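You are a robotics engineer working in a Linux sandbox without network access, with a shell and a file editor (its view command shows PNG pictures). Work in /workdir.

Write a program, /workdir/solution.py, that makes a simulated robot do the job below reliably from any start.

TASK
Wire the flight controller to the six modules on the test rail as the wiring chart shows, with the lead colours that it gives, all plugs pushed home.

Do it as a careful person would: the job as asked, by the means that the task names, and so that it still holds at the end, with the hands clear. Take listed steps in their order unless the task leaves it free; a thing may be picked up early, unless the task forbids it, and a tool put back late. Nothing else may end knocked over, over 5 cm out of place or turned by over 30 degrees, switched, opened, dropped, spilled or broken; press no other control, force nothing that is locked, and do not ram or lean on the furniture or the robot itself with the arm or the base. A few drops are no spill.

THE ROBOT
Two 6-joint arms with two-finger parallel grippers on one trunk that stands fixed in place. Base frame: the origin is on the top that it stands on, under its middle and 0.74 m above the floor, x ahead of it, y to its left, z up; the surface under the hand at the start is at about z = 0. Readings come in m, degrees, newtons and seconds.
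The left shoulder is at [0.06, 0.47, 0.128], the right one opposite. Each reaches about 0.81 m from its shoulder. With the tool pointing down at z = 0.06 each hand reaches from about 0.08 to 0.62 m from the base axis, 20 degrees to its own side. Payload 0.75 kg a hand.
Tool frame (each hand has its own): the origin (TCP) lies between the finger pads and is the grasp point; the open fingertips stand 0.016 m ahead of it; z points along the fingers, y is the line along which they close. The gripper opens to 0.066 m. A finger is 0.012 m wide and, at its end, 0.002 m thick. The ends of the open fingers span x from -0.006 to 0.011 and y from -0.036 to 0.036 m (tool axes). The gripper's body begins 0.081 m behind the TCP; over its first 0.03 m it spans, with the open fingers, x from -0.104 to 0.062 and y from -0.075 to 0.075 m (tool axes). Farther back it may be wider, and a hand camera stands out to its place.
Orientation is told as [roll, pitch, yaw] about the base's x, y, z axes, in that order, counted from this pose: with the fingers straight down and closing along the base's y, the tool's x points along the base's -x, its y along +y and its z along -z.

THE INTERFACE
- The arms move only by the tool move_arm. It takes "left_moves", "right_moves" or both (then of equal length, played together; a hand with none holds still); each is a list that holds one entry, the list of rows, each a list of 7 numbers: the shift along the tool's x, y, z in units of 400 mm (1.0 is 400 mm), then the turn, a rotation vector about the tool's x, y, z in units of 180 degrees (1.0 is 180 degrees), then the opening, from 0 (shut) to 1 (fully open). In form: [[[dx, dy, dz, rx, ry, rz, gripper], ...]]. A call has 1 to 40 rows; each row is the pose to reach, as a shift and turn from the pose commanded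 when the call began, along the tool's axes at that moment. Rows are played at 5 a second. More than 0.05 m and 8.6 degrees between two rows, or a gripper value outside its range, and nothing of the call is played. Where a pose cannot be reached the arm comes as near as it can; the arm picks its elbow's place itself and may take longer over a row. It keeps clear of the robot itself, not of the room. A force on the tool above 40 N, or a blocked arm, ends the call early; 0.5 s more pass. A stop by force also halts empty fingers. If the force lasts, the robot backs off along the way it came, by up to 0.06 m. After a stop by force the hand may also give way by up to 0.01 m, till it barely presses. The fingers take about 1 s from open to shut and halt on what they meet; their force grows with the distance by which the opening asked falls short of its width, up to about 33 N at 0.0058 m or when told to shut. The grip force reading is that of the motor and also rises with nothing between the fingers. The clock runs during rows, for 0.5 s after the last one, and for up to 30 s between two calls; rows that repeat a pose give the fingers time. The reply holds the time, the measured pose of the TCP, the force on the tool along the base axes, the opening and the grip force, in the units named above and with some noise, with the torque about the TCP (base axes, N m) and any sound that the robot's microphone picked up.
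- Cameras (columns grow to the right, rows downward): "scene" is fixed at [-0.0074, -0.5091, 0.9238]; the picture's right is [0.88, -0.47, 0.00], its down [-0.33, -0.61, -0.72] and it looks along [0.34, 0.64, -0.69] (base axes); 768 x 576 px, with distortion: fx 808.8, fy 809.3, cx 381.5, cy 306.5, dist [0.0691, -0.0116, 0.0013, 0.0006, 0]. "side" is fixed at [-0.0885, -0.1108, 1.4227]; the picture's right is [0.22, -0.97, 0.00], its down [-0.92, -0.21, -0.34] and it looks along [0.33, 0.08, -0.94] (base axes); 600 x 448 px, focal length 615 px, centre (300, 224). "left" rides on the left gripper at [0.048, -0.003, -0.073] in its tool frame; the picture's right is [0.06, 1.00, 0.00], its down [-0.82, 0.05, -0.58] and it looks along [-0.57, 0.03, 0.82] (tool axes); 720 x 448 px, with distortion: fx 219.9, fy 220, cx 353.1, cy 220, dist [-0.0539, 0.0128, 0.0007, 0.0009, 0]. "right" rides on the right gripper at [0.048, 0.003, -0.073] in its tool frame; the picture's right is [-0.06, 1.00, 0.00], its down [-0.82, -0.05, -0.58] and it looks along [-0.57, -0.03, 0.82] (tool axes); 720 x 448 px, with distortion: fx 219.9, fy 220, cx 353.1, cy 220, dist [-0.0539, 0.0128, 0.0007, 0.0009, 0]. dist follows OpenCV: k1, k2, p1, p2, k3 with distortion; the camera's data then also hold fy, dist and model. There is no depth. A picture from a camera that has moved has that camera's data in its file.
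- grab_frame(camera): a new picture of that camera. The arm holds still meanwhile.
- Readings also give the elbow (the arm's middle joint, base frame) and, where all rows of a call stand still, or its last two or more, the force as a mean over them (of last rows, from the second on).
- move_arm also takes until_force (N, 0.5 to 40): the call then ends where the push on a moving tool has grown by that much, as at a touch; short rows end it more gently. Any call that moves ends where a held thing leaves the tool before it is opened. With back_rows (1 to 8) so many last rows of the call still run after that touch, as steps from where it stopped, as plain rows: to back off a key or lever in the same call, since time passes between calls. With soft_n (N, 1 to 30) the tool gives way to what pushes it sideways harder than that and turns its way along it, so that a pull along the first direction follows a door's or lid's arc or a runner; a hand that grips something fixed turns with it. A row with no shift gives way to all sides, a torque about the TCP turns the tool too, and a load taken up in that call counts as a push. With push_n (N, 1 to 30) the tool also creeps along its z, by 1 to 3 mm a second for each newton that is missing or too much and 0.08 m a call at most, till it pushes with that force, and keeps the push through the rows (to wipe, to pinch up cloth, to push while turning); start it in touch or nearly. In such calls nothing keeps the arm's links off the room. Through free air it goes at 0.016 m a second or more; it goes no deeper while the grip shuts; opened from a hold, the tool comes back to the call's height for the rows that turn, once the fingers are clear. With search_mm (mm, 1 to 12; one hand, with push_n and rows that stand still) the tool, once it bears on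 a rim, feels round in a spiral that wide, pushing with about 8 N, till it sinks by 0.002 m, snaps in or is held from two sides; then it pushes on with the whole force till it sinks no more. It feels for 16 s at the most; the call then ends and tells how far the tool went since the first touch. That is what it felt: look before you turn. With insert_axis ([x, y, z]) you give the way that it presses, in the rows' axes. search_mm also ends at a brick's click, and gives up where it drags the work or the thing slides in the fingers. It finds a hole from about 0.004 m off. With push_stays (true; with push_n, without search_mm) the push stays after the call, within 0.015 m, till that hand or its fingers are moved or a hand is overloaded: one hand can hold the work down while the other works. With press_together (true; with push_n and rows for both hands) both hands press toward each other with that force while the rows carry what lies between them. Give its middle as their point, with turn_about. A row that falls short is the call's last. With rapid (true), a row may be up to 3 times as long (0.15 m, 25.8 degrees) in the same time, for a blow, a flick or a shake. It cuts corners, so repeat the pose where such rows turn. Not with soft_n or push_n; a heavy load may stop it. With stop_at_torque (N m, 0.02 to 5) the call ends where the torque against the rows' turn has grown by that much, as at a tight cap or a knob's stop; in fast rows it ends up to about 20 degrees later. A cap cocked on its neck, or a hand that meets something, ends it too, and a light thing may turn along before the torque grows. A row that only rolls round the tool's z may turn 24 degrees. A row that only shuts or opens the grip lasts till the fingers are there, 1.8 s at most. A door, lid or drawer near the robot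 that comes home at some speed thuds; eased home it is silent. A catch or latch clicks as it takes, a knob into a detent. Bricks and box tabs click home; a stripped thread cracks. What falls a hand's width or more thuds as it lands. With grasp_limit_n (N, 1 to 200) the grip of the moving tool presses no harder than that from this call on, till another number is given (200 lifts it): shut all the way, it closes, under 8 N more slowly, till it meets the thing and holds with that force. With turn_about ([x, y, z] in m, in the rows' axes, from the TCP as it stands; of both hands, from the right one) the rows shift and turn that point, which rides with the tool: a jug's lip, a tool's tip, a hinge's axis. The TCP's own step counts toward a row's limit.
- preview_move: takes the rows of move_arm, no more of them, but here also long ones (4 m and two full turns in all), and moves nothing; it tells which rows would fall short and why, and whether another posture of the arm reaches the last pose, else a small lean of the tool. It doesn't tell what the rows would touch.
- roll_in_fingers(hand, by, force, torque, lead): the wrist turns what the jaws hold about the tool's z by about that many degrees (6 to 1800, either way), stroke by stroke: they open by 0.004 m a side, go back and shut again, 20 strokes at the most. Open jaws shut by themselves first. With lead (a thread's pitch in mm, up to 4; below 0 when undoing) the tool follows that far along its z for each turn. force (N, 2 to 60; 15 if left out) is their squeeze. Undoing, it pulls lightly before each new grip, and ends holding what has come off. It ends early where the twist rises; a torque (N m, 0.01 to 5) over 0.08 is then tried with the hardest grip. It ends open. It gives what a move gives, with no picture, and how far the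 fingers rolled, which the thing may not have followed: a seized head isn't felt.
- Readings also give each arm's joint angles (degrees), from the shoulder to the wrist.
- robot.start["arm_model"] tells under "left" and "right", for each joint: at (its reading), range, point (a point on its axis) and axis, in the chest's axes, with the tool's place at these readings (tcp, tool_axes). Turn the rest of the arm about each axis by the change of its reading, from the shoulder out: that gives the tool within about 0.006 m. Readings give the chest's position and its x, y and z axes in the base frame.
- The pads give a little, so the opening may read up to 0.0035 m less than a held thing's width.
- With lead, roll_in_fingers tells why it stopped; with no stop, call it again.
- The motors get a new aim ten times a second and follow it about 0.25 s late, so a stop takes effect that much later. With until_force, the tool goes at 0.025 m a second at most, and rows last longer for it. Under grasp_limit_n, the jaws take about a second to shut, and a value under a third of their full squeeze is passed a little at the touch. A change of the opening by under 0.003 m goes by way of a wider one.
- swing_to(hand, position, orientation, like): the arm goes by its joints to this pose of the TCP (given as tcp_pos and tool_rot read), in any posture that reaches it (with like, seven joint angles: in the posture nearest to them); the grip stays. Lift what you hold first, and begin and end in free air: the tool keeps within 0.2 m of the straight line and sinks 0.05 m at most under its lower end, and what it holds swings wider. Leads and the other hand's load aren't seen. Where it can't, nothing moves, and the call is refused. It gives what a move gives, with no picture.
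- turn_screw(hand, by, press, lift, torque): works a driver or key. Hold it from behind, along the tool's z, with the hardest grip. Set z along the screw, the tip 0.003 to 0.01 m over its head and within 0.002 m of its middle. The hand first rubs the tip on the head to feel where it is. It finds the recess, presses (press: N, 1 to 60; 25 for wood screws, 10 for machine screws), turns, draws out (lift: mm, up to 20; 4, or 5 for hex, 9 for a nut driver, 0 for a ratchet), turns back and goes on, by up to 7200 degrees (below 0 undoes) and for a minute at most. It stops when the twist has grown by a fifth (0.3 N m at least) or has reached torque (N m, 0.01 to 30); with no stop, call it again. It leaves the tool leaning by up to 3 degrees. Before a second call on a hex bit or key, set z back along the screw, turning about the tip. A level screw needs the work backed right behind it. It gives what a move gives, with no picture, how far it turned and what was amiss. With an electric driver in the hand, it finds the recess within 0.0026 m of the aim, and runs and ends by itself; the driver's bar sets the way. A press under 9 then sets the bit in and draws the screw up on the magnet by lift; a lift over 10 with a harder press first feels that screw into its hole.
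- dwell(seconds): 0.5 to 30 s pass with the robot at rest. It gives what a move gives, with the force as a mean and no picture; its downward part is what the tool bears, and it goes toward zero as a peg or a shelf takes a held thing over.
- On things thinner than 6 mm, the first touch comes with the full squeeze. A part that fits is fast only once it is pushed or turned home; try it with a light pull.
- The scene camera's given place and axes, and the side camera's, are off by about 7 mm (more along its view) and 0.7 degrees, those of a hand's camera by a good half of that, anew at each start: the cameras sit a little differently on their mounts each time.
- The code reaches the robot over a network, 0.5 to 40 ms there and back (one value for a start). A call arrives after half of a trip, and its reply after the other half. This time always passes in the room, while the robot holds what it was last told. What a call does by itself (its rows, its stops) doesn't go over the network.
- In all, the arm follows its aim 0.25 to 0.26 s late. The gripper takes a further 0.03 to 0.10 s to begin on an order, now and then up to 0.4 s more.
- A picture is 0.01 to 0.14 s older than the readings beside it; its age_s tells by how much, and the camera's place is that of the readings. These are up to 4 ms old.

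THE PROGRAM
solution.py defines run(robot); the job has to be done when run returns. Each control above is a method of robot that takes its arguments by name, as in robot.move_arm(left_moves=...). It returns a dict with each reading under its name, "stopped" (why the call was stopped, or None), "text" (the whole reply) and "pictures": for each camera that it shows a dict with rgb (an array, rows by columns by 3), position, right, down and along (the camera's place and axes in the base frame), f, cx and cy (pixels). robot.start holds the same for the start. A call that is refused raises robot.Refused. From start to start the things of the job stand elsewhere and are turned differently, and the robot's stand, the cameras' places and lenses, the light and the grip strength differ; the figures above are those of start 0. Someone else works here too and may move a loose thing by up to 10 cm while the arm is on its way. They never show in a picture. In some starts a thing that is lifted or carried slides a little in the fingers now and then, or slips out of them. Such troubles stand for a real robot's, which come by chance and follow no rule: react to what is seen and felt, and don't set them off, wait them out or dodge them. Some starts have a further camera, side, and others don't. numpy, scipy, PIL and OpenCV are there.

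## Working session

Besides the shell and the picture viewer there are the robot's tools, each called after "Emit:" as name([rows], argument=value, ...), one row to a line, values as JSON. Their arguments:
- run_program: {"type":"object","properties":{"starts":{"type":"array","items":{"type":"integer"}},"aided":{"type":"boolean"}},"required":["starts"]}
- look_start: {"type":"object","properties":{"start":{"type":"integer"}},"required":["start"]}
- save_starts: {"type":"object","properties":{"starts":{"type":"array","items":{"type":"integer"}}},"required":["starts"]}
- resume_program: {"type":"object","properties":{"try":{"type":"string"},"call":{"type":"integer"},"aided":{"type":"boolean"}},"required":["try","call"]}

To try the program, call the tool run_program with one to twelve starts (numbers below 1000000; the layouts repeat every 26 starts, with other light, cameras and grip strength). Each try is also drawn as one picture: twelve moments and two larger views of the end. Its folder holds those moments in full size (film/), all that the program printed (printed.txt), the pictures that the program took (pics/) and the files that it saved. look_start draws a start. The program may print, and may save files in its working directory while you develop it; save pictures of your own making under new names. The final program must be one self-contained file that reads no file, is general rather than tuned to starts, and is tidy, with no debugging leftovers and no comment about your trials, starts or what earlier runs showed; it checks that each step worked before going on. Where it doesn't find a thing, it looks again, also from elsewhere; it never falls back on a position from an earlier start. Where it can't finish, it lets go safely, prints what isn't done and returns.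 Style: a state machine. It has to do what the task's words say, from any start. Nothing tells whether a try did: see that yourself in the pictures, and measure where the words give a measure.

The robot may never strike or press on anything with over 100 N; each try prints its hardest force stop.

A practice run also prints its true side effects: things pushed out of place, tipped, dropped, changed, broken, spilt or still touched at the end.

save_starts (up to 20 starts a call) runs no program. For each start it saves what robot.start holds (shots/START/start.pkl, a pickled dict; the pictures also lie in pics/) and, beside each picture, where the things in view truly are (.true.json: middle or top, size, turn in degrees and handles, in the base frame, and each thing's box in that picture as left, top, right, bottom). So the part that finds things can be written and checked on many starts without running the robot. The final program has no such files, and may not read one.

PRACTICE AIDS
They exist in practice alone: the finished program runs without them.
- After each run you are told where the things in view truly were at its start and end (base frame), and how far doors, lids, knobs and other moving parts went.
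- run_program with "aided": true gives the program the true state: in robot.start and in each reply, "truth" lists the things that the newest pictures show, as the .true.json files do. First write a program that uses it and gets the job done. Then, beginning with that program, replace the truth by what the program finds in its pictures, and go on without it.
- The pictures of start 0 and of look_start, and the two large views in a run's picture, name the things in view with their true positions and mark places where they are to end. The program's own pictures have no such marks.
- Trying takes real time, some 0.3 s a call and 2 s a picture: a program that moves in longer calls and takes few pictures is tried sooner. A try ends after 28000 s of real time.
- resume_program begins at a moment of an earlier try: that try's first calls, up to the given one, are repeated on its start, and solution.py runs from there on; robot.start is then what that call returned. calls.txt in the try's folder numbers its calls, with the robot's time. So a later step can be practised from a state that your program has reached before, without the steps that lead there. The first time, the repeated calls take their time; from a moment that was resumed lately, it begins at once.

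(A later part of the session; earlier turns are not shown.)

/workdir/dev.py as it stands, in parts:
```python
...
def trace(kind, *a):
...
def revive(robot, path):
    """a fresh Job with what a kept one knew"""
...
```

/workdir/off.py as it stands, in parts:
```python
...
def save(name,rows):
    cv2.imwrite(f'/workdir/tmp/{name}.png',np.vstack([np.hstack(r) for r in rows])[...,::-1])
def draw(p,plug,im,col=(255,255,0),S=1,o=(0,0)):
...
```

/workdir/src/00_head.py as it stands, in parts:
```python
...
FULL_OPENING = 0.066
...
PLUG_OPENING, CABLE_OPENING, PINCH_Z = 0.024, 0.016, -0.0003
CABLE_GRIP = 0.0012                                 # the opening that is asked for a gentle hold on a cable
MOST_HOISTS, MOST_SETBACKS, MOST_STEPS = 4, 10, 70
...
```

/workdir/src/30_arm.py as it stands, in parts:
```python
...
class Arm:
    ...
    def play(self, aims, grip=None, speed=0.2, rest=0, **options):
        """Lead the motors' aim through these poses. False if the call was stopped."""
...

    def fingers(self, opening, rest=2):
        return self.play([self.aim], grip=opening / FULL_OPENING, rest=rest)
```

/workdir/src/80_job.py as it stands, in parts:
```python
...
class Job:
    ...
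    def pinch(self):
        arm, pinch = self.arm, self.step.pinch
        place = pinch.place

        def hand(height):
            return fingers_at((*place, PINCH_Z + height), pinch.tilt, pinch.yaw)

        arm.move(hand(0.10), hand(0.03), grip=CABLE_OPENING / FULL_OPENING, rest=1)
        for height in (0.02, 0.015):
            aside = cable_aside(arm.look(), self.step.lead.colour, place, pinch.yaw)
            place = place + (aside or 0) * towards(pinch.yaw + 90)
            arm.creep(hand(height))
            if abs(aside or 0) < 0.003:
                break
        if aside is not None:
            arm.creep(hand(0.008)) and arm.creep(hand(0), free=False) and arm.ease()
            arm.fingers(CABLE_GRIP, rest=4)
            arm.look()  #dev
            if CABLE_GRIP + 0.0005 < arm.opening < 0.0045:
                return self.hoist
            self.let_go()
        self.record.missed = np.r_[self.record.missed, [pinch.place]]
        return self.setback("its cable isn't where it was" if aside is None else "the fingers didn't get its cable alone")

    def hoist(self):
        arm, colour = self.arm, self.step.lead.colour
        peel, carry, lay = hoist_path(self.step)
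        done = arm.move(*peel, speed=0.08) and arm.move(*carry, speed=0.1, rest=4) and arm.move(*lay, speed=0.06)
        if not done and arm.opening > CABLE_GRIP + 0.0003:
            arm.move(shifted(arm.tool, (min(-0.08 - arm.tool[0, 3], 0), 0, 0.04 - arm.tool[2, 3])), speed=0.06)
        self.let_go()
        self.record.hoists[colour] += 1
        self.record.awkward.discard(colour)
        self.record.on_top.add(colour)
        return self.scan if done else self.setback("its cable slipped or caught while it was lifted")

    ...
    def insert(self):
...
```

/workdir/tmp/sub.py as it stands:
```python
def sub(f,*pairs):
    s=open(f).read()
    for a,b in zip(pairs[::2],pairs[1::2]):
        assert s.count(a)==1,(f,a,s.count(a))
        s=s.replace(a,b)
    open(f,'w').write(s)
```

```bash
cd /workdir && for s in 52 27 35; do echo "--- $s"; python3 tl.py 20 $s | cut -c1-170 | head -45; done
```

```text
--- 52
65/286s (orange: lift orange l yaw -77 to 45 @-209,86 -336,-311 -200,-175) a-0.0005,1.0 op2.0/24
88/399s (orange: lift white l yaw -38 to 0 @-220,12 -392,50 -200,50) a-0.0005,0.98 op1.8/22
112/513s (orange: lift red l yaw -29 to -30 @-194,20 -449,3 -250,-112) a0.0,0.95 op1.4/23 !!bad cable alone
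133/566s (orange: lift red l yaw -16 to -30 @-203,-20 -449,3 -250,-112) a0.0005,0.93 op2.1/23
157/661s (orange: take orange 5 l 20  @-219,-185 -10,-73) op12.9/24 t miss[-1.6 2.1 -0.3] t IN
203/783s (orange: take orange 10 l 30  @-154,-225 -10,-190) op13.2/23 t IN
240/912s (blue: lift blue l yaw -78 to -15 @-263,3 -223,187 -37,138) a0.0,0.99 op1.5/23 !!bad cable alone
261/984s (blue: lift blue l yaw -39 to -15 @-256,-11 -237,179 -37,125) a-0.0005,0.97 op1.7/23 !!bad cable alone
282/1050s (blue: lift blue l yaw -131 to -45 @-259,21 -200,237 -50,88) a0.0,0.98 op1.6/24 !!bad cable alone
303/1110s (blue: lift blue l yaw 0 to -45 @-199,40 -213,263 -50,100) a-0.0005,1.0 op1.2/23 !!bad cable alone
324/1174s (blue: lift blue l yaw -0 to -45 @-182,41 -213,250 -50,88) a-0.001,0.99 op1.4/23 !!bad cable alone
345/1232s (blue: lift blue l yaw 11 to -45 @-170,-6 -213,263 -50,100) a0.0005,1.0 op1.3/22 !!bad cable alone
366/1299s (blue: lift blue l yaw -4 to -45 @-163,41 -213,250 -50,88) a-0.0005,0.99 op1.6/23 !!bad cable alone
387/1356s (blue: lift blue l yaw -86 to -15 @-266,4 -223,187 -37,138) a0.001,1.0 op1.7/23 !!bad cable alone
408/1412s (blue: lift blue l yaw 15 to -45 @-208,-17 -213,250 -50,88) a0.001,0.99 op1.6/23 !!bad cable alone
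429/1477s (blue: lift blue l yaw 13 to -45 @-151,-2 -213,263 -50,100) a0.001,0.98 op1.8/23
453/1572s (blue: lift white l yaw 22 to -30 @-185,-65 -391,-29 -225,-125) a0.0,0.98 op1.6/23 !!bad cable alone
474/1629s (blue: lift white l yaw -19 to -30 @-201,-70 -404,-21 -225,-125) a0.001,0.99 op1.5/23 !!bad cable alone
495/1680s (blue: lift white l yaw -107 to -30 @-173,-57 -404,-21 -225,-125) a0.0015,1.0 op1.7/24 !!bad cable alone
516/1737s (blue: lift white l yaw -73 to -30 @-170,-41 -422,-11 -225,-125) a0.0005,1.0 op1.6/22 !!bad cable alone
537/1785s (blue: lift white l yaw -56 to -30 @-177,-24 -424,-10 -225,-125) a0.001,1.0 op1.4/23 !!bad cable alone
558/1831s (blue: lift blue l yaw -53 to -15 @-251,148 -223,187 -37,138) a-0.001,0.99 op1.9/23
582/1924s (blue: lift green l yaw 58 to -30 @-192,328 -391,-29 -225,-125) a0.002,0.99 op1.6/23 !!bad cable alone
603/1984s (blue: lift green l yaw 18 to -30 @-182,339 -404,-21 -225,-125) a0.0015,0.96 op1.7/23 !!bad cable alone
624/2045s (blue: lift green l yaw -67 to -30 @-199,311 -413,-16 -225,-125) a-0.0005,0.98 op2.2/23
648/2152s (blue: take blue 6 l 20  @-59,178 -10,245) op13.1/23 t IN
684/2255s (blue: take blue 4 l 20  @-68,105 -10,-44) op13.1/22 t IN
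721/2364s (white: lift white l yaw -63 to 0 @-209,-56 -367,63 -137,63) a0.0,0.99 op1.6/23 !!bad cable alone
742/2421s (white: lift white l yaw -49 to 0 @-188,-8 -367,63 -137,63) a0.0,1.0 op1.2/23 !!bad cable alone
763/2465s (white: lift white l yaw -92 to 0 @-218,-6 -367,63 -137,63) a0.0015,1.0 op1.6/22 !!bad cable alone
784/2519s (white: lift white l yaw -42 to 0 @-200,5 -367,63 -137,63) a0.0005,1.0 op1.5/23 !!bad cable alone
805/2576s (white: lift white l yaw 18 to 0 @-181,-71 -334,63 -137,63) a0.0,1.0 op1.5/22 !!bad cable alone
826/2616s (yellow: lift white l yaw -108 to 60 @-166,-61 -328,-317 -225,-137) a0.0,0.99 op2.3/23
850/2697s Vblue,6,0.0,0.0 W (blue: take blue 6 l 20  @-10,244 -10,245) !!plug isn't where it was
883/2781s W (green: lift green l yaw 14 to 0 @-386,2 -334,63 -137,63) a0.0,0.0 !!cable isn't where it was
916/2868s W (green: lift green l yaw -143 to 0 @-402,0 -339,75 -137,75) a0.0,0.0 !!cable isn't where it was
937/2933s Vorange,5,0.1,0.67 W (green: lift green l yaw -21 to 0 @-371,6 -349,63 -137,63) a-0.0025,0.37 op0.0/18 !!bad cable alone
977/3025s (green: lift green l yaw -127 to 0 @-410,-14 -354,63 -137,63) a0.0,0.98 LOST1.6
1000/3123s (green: lift red l yaw 10 to -15 @-386,68 -398,-25 -212,-75) a0.0005,0.65 op16.7/3 FORCE op0.0/16 !!bad cable alone
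1022/3191s (green: lift red l yaw -145 to -15 @-405,62 -417,-20 -212,-75) a0.001,0.9 op1.2/23 !!bad cable alone
1043/3244s (green: lift red l yaw -143 to -15 @-420,50 -435,-15 -212,-75) a0.009,0.81 a-0.001,0.82 op0.4/23 !!bad cable alone
1066/3304s (green: lift red l yaw -147 to -15 @-435,38 -435,-15 -212,-75) a0.0,0.0 !!cable isn't where it was
1080/3343s (green: lift red l yaw -51 to -15 @-346,54 -435,-15 -212,-75) a0.0,0.93 op1.7/23 !!bad cable alone
1101/3393s (green: lift red l yaw -47 to -15 @-318,19 -447,-15 -225,-75) a0.0,0.95 op1.3/23 !!bad cable alone
1122/3433s (green: lift red l yaw -42 to -15 @-305,7 -447,-15 -225,-75) a-0.0005,0.95 op2.1/23
--- 27
87/459s (white: lift blue l yaw -94 to 0 @-270,31 -404,63 -212,63) a-0.0005,0.99 op1.0/33 !!bad cable alone
107/522s (white: lift blue l yaw -54 to 0 @-266,16 -419,63 -212,63) a-0.0005,1.0 op0.9/33 !!bad cable alone
128/573s (white: lift blue l yaw -125 to 0 @-265,46 -424,63 -212,63) a-0.0005,0.98 op1.3/33 !!bad cable alone
149/621s (white: lift red l yaw -105 to 45 @-229,-15 -361,-311 -225,-175) a-0.0005,0.96 op1.6/33 !!bad cable alone
170/672s (white: lift blue l yaw -18 to 0 @-250,6 -434,63 -212,63) a0.0005,0.98 op1.3/33 !!bad cable alone
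191/718s (white: lift red l yaw -71 to 45 @-230,-31 -371,-321 -225,-175) a0.0,0.97 op1.3/33 !!bad cable alone
212/768s (white: lift red l yaw -38 to 45 @-220,-44 -382,-332 -225,-175) a0.001,0.94 op0.4/33 !!bad cable alone
233/819s (white: lift red l yaw -6 to 45 @-168,-60 -388,-338 -225,-175) a0.001,0.95 op1.4/33 !!bad cable alone
254/882s (white: lift red l yaw -11 to 45 @-155,-7 -388,-338 -225,-175) a0.0015,0.94 op1.8/33 LOST1.5
278/1013s (white: lift white l yaw -42 to 0 @-242,-231 -229,-62 -37,-62) a0.0025,0.99 op0.7/33 !!bad cable alone
299/1081s (white: lift white l yaw -4 to 0 @-228,-239 -254,-62 -37,-62) a0.0025,1.0 op1.0/33 !!bad cable alone
320/1145s (white: lift white l yaw 17 to 0 @-212,-236 -264,-50 -37,-50) a0.0,1.0 op1.0/33 !!bad cable alone
341/1209s (white: lift white l yaw 27 to 0 @-196,-230 -267,-62 -37,-62) a0.0015,1.0 op1.0/32 !!bad cable alone
362/1276s (white: lift white l yaw 27 to 0 @-181,-222 -267,-62 -37,-62) a0.001,0.99 op1.0/34 !!bad cable alone
383/1338s (white: lift white l yaw 29 to 0 @-164,-212 -267,-50 -37,-50) a0.0,1.0 op1.4/33 !!bad cable alone
404/1395s (white: lift white l yaw 23 to 0 @-176,-169 -267,-62 -37,-62) a0.0,1.0 op0.7/33 !!bad cable alone
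425/1453s (white: lift white l yaw 25 to 0 @-148,-202 -267,-62 -37,-62) a-0.0005,1.0 op2.0/33 LOST1.5
449/1550s (white: lift blue l yaw 29 to 60 @-252,59 -414,53 -300,250) a0.0,0.98 op1.3/33 !!bad cable alone
470/1600s (white: lift blue l yaw 2 to 60 @-230,3 -415,51 -300,250) a0.0005,1.0 op1.1/33 !!bad cable alone
491/1646s (white: lift blue l yaw 12 to 60 @-233,63 -415,51 -300,250) a-0.0005,0.98 op1.0/33 !!bad cable alone
512/1699s (white: lift blue l yaw 7 to 60 @-214,67 -415,51 -300,250) a0.0,0.98 op1.4/33 !!bad cable alone
533/1743s (white: lift blue l yaw 6 to 60 @-211,5 -415,51 -300,250) a0.0005,0.99 op1.7/33 !!bad cable alone
554/1785s (white: lift blue l yaw 5 to 60 @-199,69 -415,51 -300,250) a-0.0005,0.99 op1.0/32 !!bad cable alone
575/1826s (white: lift blue l yaw -0 to 60 @-180,69 -415,51 -300,250) a0.0,0.98 op1.3/32 !!bad cable alone
596/1875s (white: lift blue l yaw 7 to 60 @-161,10 -415,51 -300,250) a0.0005,0.98 op1.0/33 !!bad cable alone
617/1926s (white: lift blue l yaw -3 to 60 @-163,69 -415,51 -300,250) a0.0,1.0 op1.0/33 !!bad cable alone
638/1983s (white: lift blue l yaw -59 to 60 @-266,16 -404,71 -300,250) a0.0,0.99 op1.7/33 !!bad cable alone
659/2042s (white: lift blue l yaw -133 to 60 @-264,47 -406,66 -300,250) a-0.0005,1.0 op1.0/32 !!bad cable alone
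680/2101s (white: lift blue l yaw -5 to 60 @-145,69 -415,51 -300,250) a-0.0005,1.0 op0.7/33 !!bad cable alone
701/2151s (white: lift blue l yaw 8 to 60 @-144,12 -415,51 -300,250) a0.0,1.0 op0.8/32 !!bad cable alone
722/2205s (white: lift blue l yaw 7 to 60 @-129,14 -415,51 -300,250) a0.0005,1.0 op0.9/33 !!bad cable alone
743/2259s (white: lift blue l yaw 26 to 60 @-253,57 -414,53 -300,250) a-0.0005,1.0 op0.6/33 !!bad cable alone
764/2315s (white: lift blue l yaw 2 to 60 @-233,1 -415,51 -300,250) a0.0005,0.99 op1.1/33 !!bad cable alone
785/2366s (white: lift blue l yaw 15 to 60 @-235,63 -415,51 -300,250) a0.0,0.98 op0.8/34 !!bad cable alone
806/2412s (white: lift blue l yaw 6 to 60 @-213,2 -415,51 -300,250) a0.001,1.0 op1.2/34 !!bad cable alone
827/2455s (white: lift blue l yaw 6 to 60 @-215,66 -415,51 -300,250) a0.0,0.99 op1.0/33 !!bad cable alone
848/2502s (white: lift blue l yaw 2 to 60 @-195,69 -415,51 -300,250) a-0.0005,1.0 op2.0/33 LOST1.5
872/2586s (white: take white 9 l 20  @-211,-119 -10,-135) op12.9/33 t IN
908/2666s (white: take white 0 l 20  @-46,-104 -10,73) op13.0/33 t IN
945/2745s (red: lift yellow l yaw -73 to 15 @-224,-301 -385,0 -200,50) a-0.0005,0.99 op1.7/33 !!bad cable alone
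966/2791s (red: lift yellow l yaw -34 to 15 @-213,-314 -400,-4 -200,50) a-0.001,0.99 op0.0/27 !!bad cable alone
987/2840s (red: lift yellow l yaw -109 to 15 @-220,-286 -400,-4 -200,50) a-0.0005,0.99 op0.1/32 !!bad cable alone
1008/2897s (red: lift yellow l yaw -135 to 15 @-206,-273 -419,-9 -200,50) a0.001,0.97 op1.4/33 !!bad cable alone
1029/2950s (red: lift yellow r yaw -11 to -45 @-196,-320 -428,41 -275,-112) a-0.0025,0.98 op1.1/33 !!bad cable alone
1051/3010s (red: lift yellow r yaw 9 to -45 @-178,-322 -438,38 -275,-125) a-0.0015,0.97 op1.0/32 !!bad cable alone
--- 35
64/301s (white: lift blue l yaw -75 to 0 @-214,31 -392,38 -200,38) a0.001,0.99 op1.6/21 !!bad cable alone
84/366s (white: lift blue l yaw -120 to 0 @-213,49 -407,38 -200,38) a0.0,0.96 op2.0/21
108/452s (white: lift red l yaw -91 to -45 @-250,-53 -361,-64 -225,-200) a0.0005,0.94 op1.2/21 !!bad cable alone
129/505s (white: lift red l yaw -43 to -45 @-243,-72 -371,-54 -225,-200) a0.0005,0.92 op1.9/21
153/578s (white: take white 9 l 20  @-35,-154 -10,-135) op12.9/21 t IN
190/674s (white: take white 0 l 20  @-26,-111 -10,73) op12.8/21 t IN
227/760s (green: lift blue l yaw -60 to -30 @-403,16 -391,59 -225,-37) a-0.0005,0.98 op1.7/20 !!bad cable alone
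248/806s (green: lift blue l yaw -93 to 60 @-407,31 -404,71 -300,250) a-0.0005,0.96 op1.3/21 !!bad cable alone
269/860s (green: lift blue l yaw -28 to -30 @-395,1 -409,69 -225,-37) a0.0005,0.98 op1.7/21 !!bad cable alone
290/917s (green: lift blue l yaw -5 to -30 @-378,-4 -422,76 -225,-37) a0.001,0.97 op1.9/21
314/1020s (green: lift green l yaw -55 to 0 @-273,138 -297,113 -100,113) a0.0005,0.99 op2.0/22 LOST1.3
338/1119s (green: take green 8 l 20  @-126,146 -10,135) op13.0/21 t IN
374/1225s (green: take green 3 l 20  @-108,54 -10,-14) op13.2/21 t miss[-0.4 2.2 -0.9] t t IN
425/1381s (orange: lift orange l yaw 73 to -45 @-206,244 -261,-52 -125,-187) a-0.0005,0.99 op1.9/21 LOST1.5
449/1478s (orange: lift yellow l yaw -57 to 30 @-181,-313 -316,92 -150,188) a-0.0005,0.99 op1.4/21 !!bad cable alone
470/1523s (orange: lift yellow l yaw -104 to 30 @-185,-296 -334,82 -150,188) a0.0,0.0 !!cable isn't where it was
484/1558s (orange: lift yellow r yaw -24 to 0 @-171,-326 -327,-288 -125,-288) a-0.003,0.97 op2.0/21
509/1642s (orange: take orange 10 l 30  @-169,-196 -10,-190) op13.3/21 t IN
547/1747s (orange: take orange 5 l 20  @-81,-152 -10,-73) op13.1/21 t t IN
589/1846s (red: lift red l yaw 28 to -45 @-342,-50 -359,-66 -212,-212) a0.0005,0.96 op1.8/21
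613/1935s (red: lift blue l yaw -117 to 0 @-419,77 -439,75 -212,75) a0.0,0.97 op1.6/21 !!bad cable alone
634/1991s (red: lift blue l yaw -45 to 0 @-355,83 -442,75 -212,75) a0.0015,0.98 op1.5/21 !!bad cable alone
655/2043s (red: lift blue l yaw -76 to 0 @-420,58 -442,75 -212,75) a0.0005,0.94 op1.4/21 !!bad cable alone
676/2098s (red: lift blue l yaw -50 to 0 @-340,70 -442,75 -212,75) a0.002,0.97 op1.3/21 !!bad cable alone
697/2145s (red: lift blue l yaw -46 to 0 @-329,59 -442,75 -212,75) a0.001,0.99 op1.7/21 !!bad cable alone
718/2193s (red: lift blue l yaw -31 to 0 @-364,95 -429,75 -212,75) a0.002,0.97 op1.4/21 !!bad cable alone
739/2244s (red: lift blue l yaw -42 to 0 @-317,50 -442,75 -212,75) a0.001,0.96 op1.2/21 !!bad cable alone
760/2298s (red: lift blue l yaw -130 to 0 @-411,90 -429,75 -212,75) a0.0,0.98 op1.8/21
784/2388s (red: take red 11 r 20  @-271,-207 -10,-245) op13.0/20 t t IN
828/2499s (red: take red 2 l 20  @-148,-174 -10,14) beside 8 op13.0/21 lay_down
854/2574s (red: take red 2 l 20  @-67,-32 -10,14) op13.1/21 t IN
891/2664s (yellow: lift yellow l yaw -109 to -30 @-287,-212 -216,284 -50,188) a-0.0005,0.99 op1.8/22
915/2746s (yellow: take yellow 1 l 20  @-91,166 -10,44) op13.1/21 t IN
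951/2839s (yellow: take yellow 7 l 20  @-51,212 -10,190) op13.1/21 t IN
988/2934s W (none [])
1007/2979s (blue: take blue 4 l 20  @-287,33 -10,-44) op13.1/21 t IN
1042/3077s (blue: take blue 6 l 20  @-223,110 -10,245) op13.1/21 h0.8 t t IN
1083/3202s check finish
```

```bash
cd /workdir && cat dev.py && cat build.py && cat tmp/sub.py && cat > tmp/e1.py <<'EOF'
import sys; sys.path.insert(0,'/workdir/tmp')
from sub import sub
sub('src/00_head.py', "CABLE_GRIP = 0.0012                                 # the opening that is asked for a gentle hold on a cable",
    "CABLE_SQUEEZE, FULL_SQUEEZE = 12, 200")
sub('src/30_arm.py', '''    def fingers(self, opening, rest=2):
        return self.play([self.aim], grip=opening / FULL_OPENING, rest=rest)''',
'''    def fingers(self, opening, rest=2, squeeze=FULL_SQUEEZE):
        return self.play([self.aim], grip=opening / FULL_OPENING, rest=rest, grasp_limit_n=squeeze)''')
sub('src/80_job.py', '''            arm.fingers(CABLE_GRIP, rest=4)''', '''            arm.fingers(0, rest=5, squeeze=CABLE_SQUEEZE)''',
 '''if CABLE_GRIP + 0.0005 < arm.opening < 0.0045:''','''if 0.0005 < arm.opening < 0.0045:''',
 '''if not done and arm.opening > CABLE_GRIP + 0.0003:''','''if not done and arm.opening > 0.0005:''')
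EOF
python3 tmp/e1.py && cat > tmp/x1.py <<'EOF'


def run(robot):
    job = revive(robot, '/workdir/runs/020_start27/state/0087_scan.pkl')
    state, n = job.scan, 0
    while state and n < 7:
        n += state.__name__ == 'scan'
        trace("state", job, state.__name__)
        state = state()
EOF
ls runs/020_start27/state | head -3; python3 build.py tmp/x1.py
```

```text
# ---- dev only
import pickle, time, os
np.set_printoptions(suppress=True, linewidth=200)
_LOG = []; _T0 = time.time()
def show(T): return f"{(T[:3,3]*1000).round(1)} {Rotation.from_matrix(T[:3,:3]).as_euler('xyz',degrees=True).round(1)}"
def trace(kind, *a):
    if not _LOG: _LOG.extend([open('log.txt', 'w') if not os.environ.get('OFFLINE') else None, 0, 0])
    f = _LOG[0]
    if f is None:
        if kind == 'note': print(*a)
        return
    if kind == 'state':
        job, name = a
        f.write(f'== {name} call {_LOG[1]} t {time.time() - _T0:.0f}\n')
        if name in ('scan', 'check'): keep(f'{_LOG[1]:04d}_{name}', job)
    elif kind == 'move':
        arm = a[0]; _LOG[1] += 1; t = arm.tool
        r = Rotation.from_matrix(t[:3, :3] @ FINGERS_DOWN).as_euler('xyz', degrees=True)
        extra = ' | '.join(l for l in arm.text.split('\n') if not l.startswith(('left', 'right', 'chest', 'time_s')))
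        extra = extra.replace('; the commanded pose is now the measured one', '')
        a = (a[0], a[1], {k: v for k, v in a[2].items() if k != 'insert_axis'})
        f.write(f"{_LOG[1]} mv {arm.name[0]} n{a[1]} {(t[:3, 3] * 1000).round(1)} {r.round(1)} e{(difference(arm.aim, arm.reading)[:3] * 1000).round(1)} F{arm.force} op{arm.opening*1000:.1f} sq{arm.squeeze} {a[2] or ''} {extra}\n")
    elif kind == 'picture':
        p = a[0]; _LOG[1] += 1; _LOG[2] += 1
        os.makedirs('pk', exist_ok=True)
        d = dict(p.__dict__); d.update(arm=p.arm.name, errors=p.arm.errors, frame=p.arm.frame, white=p.arm.white, mat=p.arm.mat, clear=None, clear_inside=None, rgb=cv2.imencode('.png', p.rgb)[1])
        pickle.dump(d, open(f'pk/{_LOG[1]:04d}.pkl', 'wb'))
        f.write(f"{_LOG[1]} pic {p.arm.name}\n")
    elif kind == 'lead':
        with open('leads.txt', 'a') as g: g.write(a[0].name[0] + ' ' + ' '.join(f'{v:.3f}' for v in np.degrees(np.r_[a[0].joints, a[1], a[2]])) + '\n')
    elif kind == 'step':
        job = a[0]; s = job.step
        d = dict(leads=[(l.colour, l.course, l.ends) for l in job.planner.all_leads], text='none')
        if isinstance(s, Take): d.update(text=f'{job.current}: take {s.lead.colour} {s.socket} {s.arm.name[0]} {s.tilt} {"" if s.direct else "relay"}', marks=[s.plug[:2, 3], seated(s.socket)[:2, 3]])
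        if isinstance(s, Hoist): d.update(text=f'{job.current}: lift {s.lead.colour} {s.arm.name[0]} yaw {s.pinch.yaw:.0f} to {s.heading}', marks=[s.pinch.place, s.place, s.place + s.pinch.hang * towards(s.heading)])
        f.write(f"# step {d['text']} {np.round(np.array(d.get('marks', [])) * 1000).astype(int).tolist()}\n")
        os.makedirs('steps', exist_ok=True); pickle.dump(d, open(f'steps/{_LOG[1]:04d}.pkl', 'wb'))
    elif kind == 'call':
        _LOG[1] += 1
    else:
        f.write('# ' + ' '.join(map(str, a)) + '\n')
    f.flush()


def keep(name, *things):
    """state for resume_program"""
    import copy, io
    class P(pickle.Pickler):
        def persistent_id(self, o):
            if hasattr(o, 'move_arm') and not isinstance(o, type): return 'robot'
            if isinstance(o, (Planner, Take, Hoist)): return 'none'
        def reducer_override(self, o):
            if isinstance(o, type) and o.__name__ in globals() and globals()[o.__name__] is o: return eval, (f'__import__("builtins")._G["{o.__name__}"]',)
            if isinstance(o, Picture):
                d = dict(o.__dict__); d.update(rgb=np.zeros((448, 720, 3), 'u1')[:1, :1], layers=None, features=None, clear=None, clear_inside=None)
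                return object.__new__, (Picture,), d
            return NotImplemented
    os.makedirs('state', exist_ok=True)
    P(open(f'state/{name}.pkl', 'wb')).dump(things)
def recall(robot, path):
    import builtins; builtins._G = globals()
    class U(pickle.Unpickler):
        def persistent_load(self, pid): return robot if pid == 'robot' else None
    return U(open(path, 'rb')).load()
def revive(robot, path):
    """a fresh Job with what a kept one knew"""
    old = recall(robot, path)[0]; job = Job(robot)
    for new, was in ((job.left, old.left), (job.right, old.right)):
        for k in ('errors', 'frame', 'way', 'white', 'mat', 'room', 'grip'): setattr(new, k, getattr(was, k))
        if 'move_arm' in dir(robot): new.read(robot.start)
    job.arm = job.left if old.arm is old.left else job.right
    for k in ('wiring', 'home', 'record', 'current'):
        if hasattr(old, k) and hasattr(job, k): setattr(job, k, getattr(old, k))
    job.home = set(job.home)
    return job
def _run(self, state):
    import traceback; faults = 0
    while state:
        trace("state", self, state.__name__)
        try: state = state()
        except Exception:
            faults += 1; trace('note', 'FAULT', traceback.format_exc()); print('FAULT', traceback.format_exc()[-300:])
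            if faults > 3 or not self.wiring: raise
            self.let_go(); state = self.scan
Job.run = _run
"""build.py [final | lib | extra files...]"""
import sys, glob, re
args=sys.argv[1:]
src=''.join(open(f).read() for f in sorted(glob.glob('/workdir/src/*.py')))
open('/workdir/sol.py','w').write(src+open('/workdir/dev.py').read())
if args==['final']:
    open('/workdir/solution.py','w').write(''.join(l for l in src.splitlines(True) if not l.rstrip().endswith('#dev')))
elif args!=['lib']:
    open('/workdir/solution.py','w').write(src+open('/workdir/dev.py').read()+''.join('\n\n'+open(f).read() for f in args))
def sub(f,*pairs):
    s=open(f).read()
    for a,b in zip(pairs[::2],pairs[1::2]):
        assert s.count(a)==1,(f,a,s.count(a))
        s=s.replace(a,b)
    open(f,'w').write(s)
0087_scan.pkl
0107_scan.pkl
0128_scan.pkl
```

Emit:
resume_program(try="020_start27", call=87, aided=true)

```text
start 27: the program ran to its end; ended at 425 s after 171 calls; force stops 0; side effects: none; picture: runs/021_start27/film.png
truly, at the start (base frame, m): blue signal lead middle [0.277, 0.226, 0.002]; blue signal plug middle [0.376, 0.254, 0.005], turned -86.0 degrees; blue signal plug middle [0.379, 0.211, 0.005], turned -86.0 degrees; yellow signal lead middle [0.319, -0.086, 0.002]; yellow signal plug middle [0.407, -0.031, 0.005], turned -70.0 degrees; yellow signal plug middle [0.422, -0.072, 0.005], turned -70.0 degrees; green signal lead middle [0.253, 0.37, 0.003]; green signal plug middle [0.333, 0.437, 0.005], turned -65.0 degrees; green signal plug middle [0.352, 0.399, 0.005], turned -64.0 degrees; white signal lead middle [0.346, 0.111, 0.003]; white signal plug middle [0.443, 0.073, 0.005], turned -124.0 degrees; white signal plug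 middle [0.419, 0.037, 0.005], turned -124.0 degrees; orange signal lead middle [0.313, 0.365, 0.002]; orange signal plug middle [0.418, 0.378, 0.005], turned -95.0 degrees; orange signal plug middle [0.41, 0.334, 0.005], turned -94.0 degrees; red signal lead middle [0.316, 0.161, 0.003]
truly, at the end (base frame, m): blue signal lead middle [0.138, 0.252, 0.002]; blue signal plug middle [0.241, 0.277, 0.005], turned -97.0 degrees; blue signal plug middle [0.235, 0.216, 0.005], turned -88.0 degrees; yellow signal lead middle [0.319, -0.086, 0.002]; yellow signal plug middle [0.407, -0.031, 0.005], turned -70.0 degrees; yellow signal plug middle [0.422, -0.072, 0.005], turned -70.0 degrees; green signal lead middle [0.253, 0.37, 0.003]; green signal plug middle [0.333, 0.437, 0.005], turned -65.0 degrees; green signal plug middle [0.352, 0.399, 0.005], turned -64.0 degrees; white signal lead middle [0.318, 0.08, 0.011]; white signal plug middle [0.28, 0.212, 0.007], turned -6.0 degrees; white signal plug middle [0.462, 0.056, 0.021], turned -89.0 degrees; orange signal lead middle [0.313, 0.365, 0.002]; orange signal plug middle [0.418, 0.378, 0.005], turned -95.0 degrees; orange signal plug middle [0.41, 0.334, 0.005], turned -94.0 degrees; red signal lead middle [0.16, 0.093, 0.007]
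white lead: the fingers didn't get its cable alone
```

```bash
cd /workdir && python3 tl.py 21 27 && grep -n -B6 -A8 "grasp_limit_n': 12" runs/021_start27/log.txt | cut -c1-200 | head -70
```

```text
0/177s (white: lift blue l yaw -81 to 0 @-269,26 -404,63 -212,63) a-0.0005,0.98 op2.5/13
24/260s (white: lift red l yaw -93 to 45 @-230,-20 -361,-311 -225,-175) a0.0,0.93 op2.1/14
48/353s (white: lift white l yaw -25 to 0 @-244,-277 -234,-37 -37,-37) a0.0015,0.99 op0.4/31 !!bad cable alone
69/407s (white: lift white l yaw 27 to 0 @-193,-209 -267,-37 -37,-37) a-0.001,1.0 op2.1/13
93/482s (white: lift red l yaw 25 to -60 @-117,-147 -365,-51 -250,-250) a0.0005,0.95 op2.0/12 thud
117/544s (white: take white 9 l 20  @-41,-146 -10,-135) op12.7/33 t t IN
160/635s (white: take white 0 l 20  @-191,19 -10,73)
31-13 pic left
32-# aside -0.0005 0.98
33-14 mv l n3 [-268.    22.9   36. ] [  0.   -0.2 -81.4] e[-0.1 -0.5  0.2] F[ 0.5 -0.1  1.9] op16.3 sq0.1  
34-15 mv l n3 [-268.8   24.4   23.8] [ -0.    0.  -81.6] e[ 0.4 -1.5  0.2] F[-0.5 -0.2  2.1] op16.3 sq0.0  
35-16 mv l n2 [-267.9   23.    16.4] [ -0.1   0.  -81.6] e[-0.2 -0.6 -0.5] F[ 0.3 -1.1  2.4] op16.3 sq0.1  
36-17 mv l n1 [-267.9   23.1   16.3] [ -0.1   0.  -81.6] e[ 2.4 -3.7  4.5] F[-1.7  2.6 -1.3] op16.3 sq0.0  
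37:18 mv l n6 [-267.6   22.9   16.6] [ -0.   -0.1 -81.6] e[ 2.1 -3.4  4.2] F[-1.7  1.3 -0.3] op2.5 sq12.9 {'grasp_limit_n': 12} 
38-19 pic left
39-== hoist call 19 t 223
40-20 mv l n17 [-152.2   32.5  236.9] [ -0.1  -0.1 -81.1] e[ 2.2 -0.6  5.6] F[-3.6  2.8 -3.5] op2.5 sq12.5  
41-21 mv l n10 [-230.2   59.1  238.6] [ -0.1  -0.2 -89.9] e[-2.6  1.3  5.2] F[ 3.2 -4.4  1.3] op2.5 sq12.4  
42-22 mv l n26 [-404.3   58.5   22.4] [ -0.1  -0.3 -90.1] e[-0.9 -0.1 -0.6] F[ 1.1 -1.2  3.1] op2.5 sq13.2  
43-23 mv l n4 [-404.3   58.8   22.1] [ -0.1  -0.3 -90.1] e[-0.9 -0.4 -0.3] F[-0.7 -0.3  1.9] op22.2 sq0.1 {'grasp_limit_n': 200} 
44-24 mv l n4 [-404.9   58.8   48.4] [ -0.1  -0.7 -90.3] e[ 0.2 -5.6  5.7] F[ 0.3  0.  -4.3] op22.2 sq0.0  
45-== scan call 24 t 260
--
74-37 pic left
75-# aside 0.0 0.93
76-38 mv l n3 [-230.2  -24.4   36.2] [  0.   -0.1 -92.6] e[ 0.9 -0.1  0.5] F[-0.3 -0.5  2.9] op15.3 sq0.1  
77-39 mv l n3 [-230.4  -23.2   24.3] [ -0.   -0.1 -92.7] e[ 0.9 -0.7  0.1] F[-0.5 -0.7  2.1] op15.3 sq0.0  
78-40 mv l n2 [-230.3  -23.1   15.4] [ -0.   -0.1 -92.7] e[ 0.8 -0.9  0.6] F[-0.3 -0.1  5.2] op15.3 sq0.3  
79-41 mv l n1 [-230.3  -23.2   15.3] [ -0.   -0.1 -92.7] e[ 2.1 -3.7  6. ] F[ 0.7  0.5 -0.5] op15.3 sq0.0  
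80:42 mv l n6 [-230.3  -23.2   15.5] [ -0.   -0.1 -92.7] e[ 2.1 -3.7  5.8] F[-0.3 -0.2 -0.5] op2.1 sq13.6 {'grasp_limit_n': 12} 
81-43 pic left
82-== hoist call 43 t 304
83-44 mv l n18 [-115.4  -42.4  237.3] [ -0.2   0.1 -92.4] e[ 1.2 -1.1  6.4] F[-6.1  4.4 -4.2] op2.1 sq13.2  
84-45 mv l n14 [-237.3 -191.5  232. ] [ -5.9 -12.9 -44.6] e[ 0.1  1.8 16.9] F[ 2.2 -6.4  0.4] op2.1 sq13.2  
85-46 mv l n26 [-357.4 -313.3   22.2] [ -9.5 -11.5 -43.6] e[-0.7 -6.   9.2] F[-0.2  7.8  0.9] op2.1 sq13.6  
86-47 mv l n4 [-357.2 -313.7   22.1] [ -9.6 -11.5 -43.6] e[-0.8 -5.5  9.3] F[ 0.1 -4.   0.8] op22.1 sq0.0 {'grasp_limit_n': 200} 
87-48 mv l n4 [-358.  -306.7   39.6] [ -9.2 -11.2 -43.7] e[-0.3 -2.9 22.9] F[  1.2 -10.   -1.4] op22.1 sq0.0  
88-== scan call 48 t 353
--
117-61 pic left
118-# aside 0.0015 0.99
119-62 mv l n3 [-247.3 -277.    36.3] [ -0.3 -14.  -25.3] e[ 2.6 -1.1  3.6] F[-0.1 -0.7  2.9] op15.5 sq0.0  
120-63 mv l n3 [-245.4 -275.3   23.2] [  0.  -13.7 -25.4] e[ 2.2 -1.9  4.4] F[-0.8  0.7  1.7] op15.5 sq0.0  
121-64 mv l n2 [-245.1 -275.7   17.5] [  0.1 -14.3 -25.3] e[ 2.1 -1.9  2.6] F[ 0.1 -2.4  6.7] op15.6 sq0.5  
122-65 mv l n1 [-245.2 -275.7   17.5] [  0.1 -14.3 -25.3] e[ 1.1 -3.3 10.3] F[-0.1  0.   3.4] op15.7 sq1.0  
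123:66 mv l n6 [-244.7 -275.3   17.5] [  0.2 -14.3 -25.3] e[ 0.6 -3.7 10.3] F[ 0.9 -3.8  1.1] op0.4 sq31.1 {'grasp_limit_n': 12} 
124-67 pic left
125-68 mv l n4 [-245.5 -275.4   17.5] [ -0.  -14.1 -25.2] e[ 1.4 -3.6 10.2] F[-0.5  1.2  0. ] op21.6 sq0.0 {'grasp_limit_n': 200} 
126-69 mv l n3 [-250.6 -268.7   29.6] [  1.5 -12.9 -25.3] e[ 0.3 -7.2 26.5] F[ 0.8 -1.4 -4.7] op21.6 sq0.1  
127-# SETBACK white the fingers didn't get its cable alone
128-== scan call 69 t 407
129-70 mv l n2 [-250.4 -269.6  109. ] [  1.1 -13.1 -25.1] e[ 0.  -2.8 24.5] F[ 0.4 -0.2 -1.8] op21.6 sq0.0  
130-71 mv l n12 [-52.5 191.2 168.7] [-0.6 14.1 -0.4] e[ 2.1 -1.8  4.9] F[-5.4  1.2 -2.2] op65.7 sq0.0  
131-72 pic left
--
157-82 pic left
158-# aside -0.001 1.0
159-83 mv l n3 [-190.6 -209.3   36.5] [-0.2  0.1 26.9] e[ 1.9 -1.8  3.2] F[0.1 0.4 2.1] op15.6 sq0.1  
160-84 mv l n3 [-190.3 -208.7   23.8] [-0.2  0.1 27. ] e[ 2.1 -2.   3.3] F[-0.2 -2.1  2.4] op15.6 sq0.0  
161-85 mv l n2 [-190.  -207.6   15.2] [ 0.3 -0.2 26.8] e[ 1.9 -1.9  2.7] F[-2.4  5.4  4.8] op15.5 sq0.0  
162-86 mv l n1 [-190.  -207.6   15.2] [ 0.3 -0.2 26.9] e[ 1.  -2.6  7. ] F[-0.3 -0.4  3.9] op15.5 sq0.0  
163:87 mv l n6 [-189.9 -207.8   15.1] [ 0.2 -0.2 26.9] e[ 0.9 -2.4  7.1] F[ 2.4 -5.1  5.2] op2.1 sq12.9 {'grasp_limit_n': 12} 
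164-88 pic left
165-== hoist call 88 t 449
166-89 mv l n18 [-136.9 -193.   262.9] [-28.2  -1.8  27.7] e[-0.8  1.7 24.8] F[ 1.3 -1.2 -1.4] op2.2 sq13.3  
167-90 mv l n14 [-60.2 -35.1 276.3] [-11.3   9.5  89.1] e[-2.8  2.9 14. ] F[ 1.5 -1.3 -0.5] op2.2 sq13.8  
168-91 mv l n31 [-265.4  -34.7   24.1] [-0.3  0.5 90. ] e[-0.8 -1.8  0.4] F[ 0.2 -0.5  1.6] op2.2 sq13.2  
169-92 mv l n4 [-265.5  -34.5   23.2] [-0.4  0.6 90. ] e[-0.7 -2.   1.3] F[ 1.3 -1.   1.5] op22.3 sq0.0 {'grasp_limit_n': 200} 
170-93 mv l n4 [-265.3  -35.3   48.7] [-0.5  0.8 90.1] e[ 2.2 -5.3 11.3] F[ 0.7 -0.6 -3.2] op22.3 sq0.0  
171-== scan call 93 t 482
--
200-106 pic left
201-# aside 0.0005 0.95
202-107 mv l n3 [-115.4 -146.5   35.8] [ 0.3  0.1 24.6] e[ 0.2 -0.9  2.6] F[ 0.3 -0.2  1.9] op16.5 sq0.0  
203-108 mv l n3 [-115.5 -146.5   23.9] [ 0.2  0.  24.6] e[ 0.4 -1.   2.5] F[ 0.6 -0.8  1.9] op16.5 sq0.2  
204-109 mv l n2 [-116.2 -145.8   15.4] [-0.2  0.1 24.8] e[ 1.1 -1.8  2.8] F[ 0.9 -0.3  2.9] op16.5 sq0.1  
205-110 mv l n1 [-116.4 -145.7   15.2] [-0.1  0.1 24.7] e[ 0.6 -3.4  9.6] F[-0.4 -0.9 -0.8] op16.5 sq0.0  
```

```bash
cd /workdir && grep -n -B4 -A3 "thud" runs/021_start27/log.txt | cut -c1-220; grep -c thud runs/020_*/log.txt runs/017_*/log.txt; for s in 52 30 34; do echo "--- $s"; grep -n "# verify\|# seated" runs/020_start$s/log.txt | tail -24 | cut -c1-120 | awk -F: '{printf "%s |", $2} END {print ""}'; done; python3 tmp/t_al.py 20 | tail -12
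```

```text
205-110 mv l n1 [-116.4 -145.7   15.2] [-0.1  0.1 24.7] e[ 0.6 -3.4  9.6] F[-0.4 -0.9 -0.8] op16.5 sq0.0  
206-111 mv l n6 [-117.2 -144.8   15.2] [-0.1 -0.  24.7] e[ 1.4 -4.3  9.6] F[ 1.1 -0.3  1. ] op2.0 sq12.2 {'grasp_limit_n': 12} 
207-112 pic left
208-== hoist call 112 t 518
209:113 mv l n18 [-171.8 -182.8  269.1] [-24.2  -1.4  25.3] e[-1.4  0.8 23.1] F[ 0.4 -1.1 -2.3] op2.0 sq11.8  heard: thud
210-114 mv l n10 [-260.9 -226.7  279.4] [-24.4   5.3  28.6] e[ 0.8 -1.4  7.6] F[-1.8  3.8 -1. ] op2.0 sq12.5  
211-115 mv l n31 [-361.9  -48.9   23.5] [-0.6  0.1 29.8] e[-0.6 -1.3 -0.2] F[ 0.4 -0.6  2.2] op2.0 sq12.1  
212-116 mv l n4 [-362.7  -48.3   21.5] [-0.3 -0.1 30.2] e[ 0.2 -1.9  1.8] F[-0.4  1.1  0.4] op22.3 sq0.0 {'grasp_limit_n': 200} 
runs/020_start27/log.txt:0
runs/020_start30/log.txt:0
runs/020_start32/log.txt:0
runs/020_start34/log.txt:0
runs/020_start35/log.txt:0
runs/020_start52/log.txt:0
runs/020_start54/log.txt:0
runs/020_start71/log.txt:0
runs/017_start26/log.txt:0
runs/017_start28/log.txt:0
runs/017_start29/log.txt:0
runs/017_start31/log.txt:0
runs/017_start33/log.txt:0
runs/017_start45/log.txt:0
--- 52
# seated [0.93 0.88 0.65] [False, False] |# seated [0.91 0.9  0.67] [False, False] |# seated [0.91 0.9  0.67] [False, False] |# seated [0.92 0.9  0.64] [False, False] |# seated [0.86 0.91 0.89 0.65] [False, False] |# seated [0.89 0.9  0.91 0.89 0.67] [False, False] |# seated [0.9  0.91 0.9  0.89 0.65] [False, False] |# seated [0.9  0.91 0.91 0.91 0.68] [False, False] |# seated [0.9  0.93 0.91 0.91 0.68] [False, False] |# seated [0.74 0.91 0.9  0.88 0.67] [False, False] |# seated [0.78 0.92 0.91 0.89 0.67] [False, False] |# seated [0.89 0.89 0.91 0.91 0.87 0.68] [False, False] |# seated [0.84 0.89 0.9  0.93 0.9  0.88 0.68] [False, False] |# seated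 [0.83 0.91 0.9  0.92 0.91 0.9  0.7 ] [False, False] |# seated [0.83 0.91 0.88 0.91 0.91 0.9  0.66] [False, False] |# seated [0.82 0.89 0.77 0.92 0.92 0.9  0.68] [False, False] |# seated [0.85 0.9  0.9  0.92 0.92 0.9  0.68] [False, False] |# verify yellow 1 -0.5 0.95 |# verify yellow 7 0.3 0.94 |# verify green 3 -0.3 0.92 |# verify green 8 0.1 0.96 |# verify blue 4 -0.1 0.94 |# verify orange 5 0.0 0.94 |# verify orange 10 0.1 0.9 |
--- 30
# seated [0.82 0.73 0.8  0.89 0.86 0.9 ] [False, False] |# seated [0.84 0.76 0.78 0.89 0.85 0.9 ] [False, False] |# seated [0.83 0.72 0.81 0.89 0.88 0.89] [False, False] |# seated [0.83 0.77 0.81 0.89 0.86 0.89] [False, False] |# seated [0.8  0.74 0.81 0.9  0.89 0.91] [False, False] |# seated [0.8  0.75 0.81 0.88 0.88 0.9 ] [False, False] |# seated [0.78 0.78 0.75 0.89 0.87 0.91] [False, False] |# seated [0.83 0.76 0.81 0.89 0.86 0.91] [False, False] |# seated [0.85 0.77 0.79 0.89 0.84 0.9 ] [False, False] |# seated [0.81 0.75 0.77 0.9  0.89 0.92] [False, False] |# seated [0.8  0.74 0.79 0.88 0.88 0.92] [False, False] |# seated [0.82 0.75 0.8  0.89 0.88 0.9 ] [False, False] |# seated [0.82 0.75 0.82 0.88 0.89 0.9 ] [False, False] |# seated [0.85 0.78 0.76 0.89 0.85 0.9 ] [False, False] |# seated [0.83 0.75 0.78 0.9  0.85 0.9 ] [False, False] |# seated [0.78 0.75 0.72 0.89 0.87 0.9 ] [False, False] |# seated [0.83 0.74 0.79 0.87 0.87 0.91] [False, False] |# seated [0.84 0.78 0.76 0.89 0.86 0.89] [False, False] |# verify white 0 -0.4 0.93 |# verify white 9 3.4 0.96 |# verify yellow 1 -0.4 0.92 |# verify yellow 7 -0.2 0.91 |# verify blue 4 -0.6 0.94 |# verify blue 6 -0.4 0.93 |
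--- 34
# seated [0.81 0.86 0.78 0.88 0.81 0.75 0.79 0.84 0.85 0.65] [False, False] |# seated [0.82 0.86 0.77 0.86 0.83 0.76 0.77 0.82 0.88 0.66] [False, False] |# seated [0.84 0.89 0.81 0.88 0.84 0.73 0.78 0.84 0.87 0.64] [False, False] |# seated [0.83 0.83 0.78 0.88 0.84 0.73 0.79 0.81 0.85 0.65] [False, False] |# seated [0.81 0.84 0.78 0.88 0.83 0.76 0.77 0.84 0.86 0.64] [False, False] |# seated [0.82 0.87 0.8  0.89 0.83 0.75 0.81 0.85 0.85 0.62] [False, False] |# seated [0.83 0.89 0.77 0.88 0.84 0.74 0.78 0.84 0.88 0.66] [False, False] |# seated [0.81 0.85 0.78 0.88 0.84 0.75 0.76 0.82 0.87 0.62] [False, False] |# seated [0.78 0.87 0.8  0.85 0.85 0.73 0.79 0.81 0.85 0.62] [False, False] |# seated [0.83 0.86 0.78 0.89 0.82 0.77 0.77 0.84 0.85 0.64] [False, False] |# seated [0.83 0.86 0.8  0.88 0.83 0.75 0.79 0.84 0.86 0.68] [False, False] |# seated [0.79 0.87 0.78 0.86 0.84 0.75 0.81 0.82 0.86 0.66] [False, False] |# seated [0.82 0.84 0.77 0.88 0.84 0.74 0.8  0.83 0.86 0.68] [False, False] |# seated [0.84 0.86 0.77 0.87 0.83 0.74 0.81 0.84 0.85 0.7 ] [False, False] |# verify white 0 0.1 0.9 |# verify white 9 0.4 0.9 |# verify yellow 1 -0.1 0.91 |# verify yellow 7 -0.2 0.93 |# verify red 2 -0.8 0.93 |# verify red 11 -0.5 0.93 |# verify green 3 -0.8 0.94 |# verify green 8 0.3 0.92 |# verify orange 5 -0.5 0.93 |# verify orange 10 0.9 0.87 |
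54 505 l 9  || -0(-2.2,-9.0) -18(+1.1,+1.5) -16(-0.9,-0.3) -9(+0.5,+0.5) -7(-0.1,+0.2) -4(+0.5,+0.8) || -1(-1.4,+0.2) || 7(-0.2,+1.0) True
54 654 l 6  || 7(-0.2,+1.0) || 7(-0.1,+1.0) || 4(+1.0,+22.6) -19(-0.4,+1.3) -14(-0.4,+0.6) -11(-1.0,-0.6) -6(-1.0,+0.2) -3(-1.3,-0.0) 
             -18(-0.4,+3.2) -13(-0.9,+0.5) -10(-0.5,+0.4) -7(-0.2,+0.2) -3(-0.3,+0.3) || 0(-0.2,-0.1) || 8(-0.1,-1.1) True
54 697 l 4  || 8(-0.1,-1.1) || 8(+0.2,-1.1) || -2(+0.1,+18.6) -19(-0.4,-0.1) -14(+0.5,+0.1) -10(+0.1,+1.7) -6(+0.5,+0.9) -3(+1.0,-1.0) 
             -18(-1.9,+3.1) -14(+2.5,+0.1) -10(+0.6,+0.6) -6(-0.5,-0.4) -3(+0.8,-0.5) || -1(-0.5,+0.7) || 7(-0.7,+0.4) True
54 733 l 3  || 7(-0.6,+0.4) || 7(-1.2,+0.5) || 0(+0.4,+21.3) -19(+0.1,-0.5) -14(+0.7,+0.1) -10(-1.0,+1.1) -5(+1.3,+0.8) -3(+0.7,-0.2) || -1(-0.3,+0.2) || 7(-0.2,+0.2) True
54 769 l 8  || 7(-0.0,+0.3) || 8(-0.1,+0.4) || -2(+2.2,+15.5) -19(+1.0,-1.1) -14(-0.3,-0.2) -10(+0.1,+0.8) -6(+0.8,+0.7) -3(+0.7,+0.1) || 0(-0.2,+0.4) || 8(-0.5,+0.1) True
71 318 l 4  -20(-0.2,-0.2) -14(+0.8,-0.7) -10(-0.3,+1.2) -6(+0.9,+1.0) -3(+0.7,-0.7) 
             -19(+0.2,+2.5) -14(+0.7,+2.5) -9(+0.7,+0.2) -7(+0.6,+0.4) -3(-0.3,-0.3) || -0(-0.7,-0.1) || 7(-0.5,-0.5) True
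71 354 l 6  || 7(-0.5,-0.6) || 6(+0.1,-3.9) || -3(+0.3,+16.8) -19(-0.7,+0.2) -14(-0.2,+0.4) -10(-0.5,-0.1) -8(-0.1,+0.3) -2(+0.1,+0.6) || 1(-0.2,+0.1) || 8(+0.0,-0.8) True
71 941 l 1  || 8(+0.1,-0.8) || 7(+0.2,-2.6) || -2(+1.6,+19.7) -19(+0.9,+1.0) -14(-0.4,+1.0) -10(+1.2,+0.5) -6(+0.1,-0.1) -4(+1.2,-0.1) || -1(-0.8,+0.3) || 7(-0.3,-0.2) True
71 977 l 7  || 7(-0.3,-0.3) || 6(+0.3,-2.9) || -3(+0.3,+14.6) -19(-0.1,-0.3) -15(+0.3,+0.2) -9(+1.1,+1.1) -7(+1.7,-0.2) -2(-0.4,+0.4) || 0(-0.5,+0.5) || 6(+0.2,-0.3) True
```

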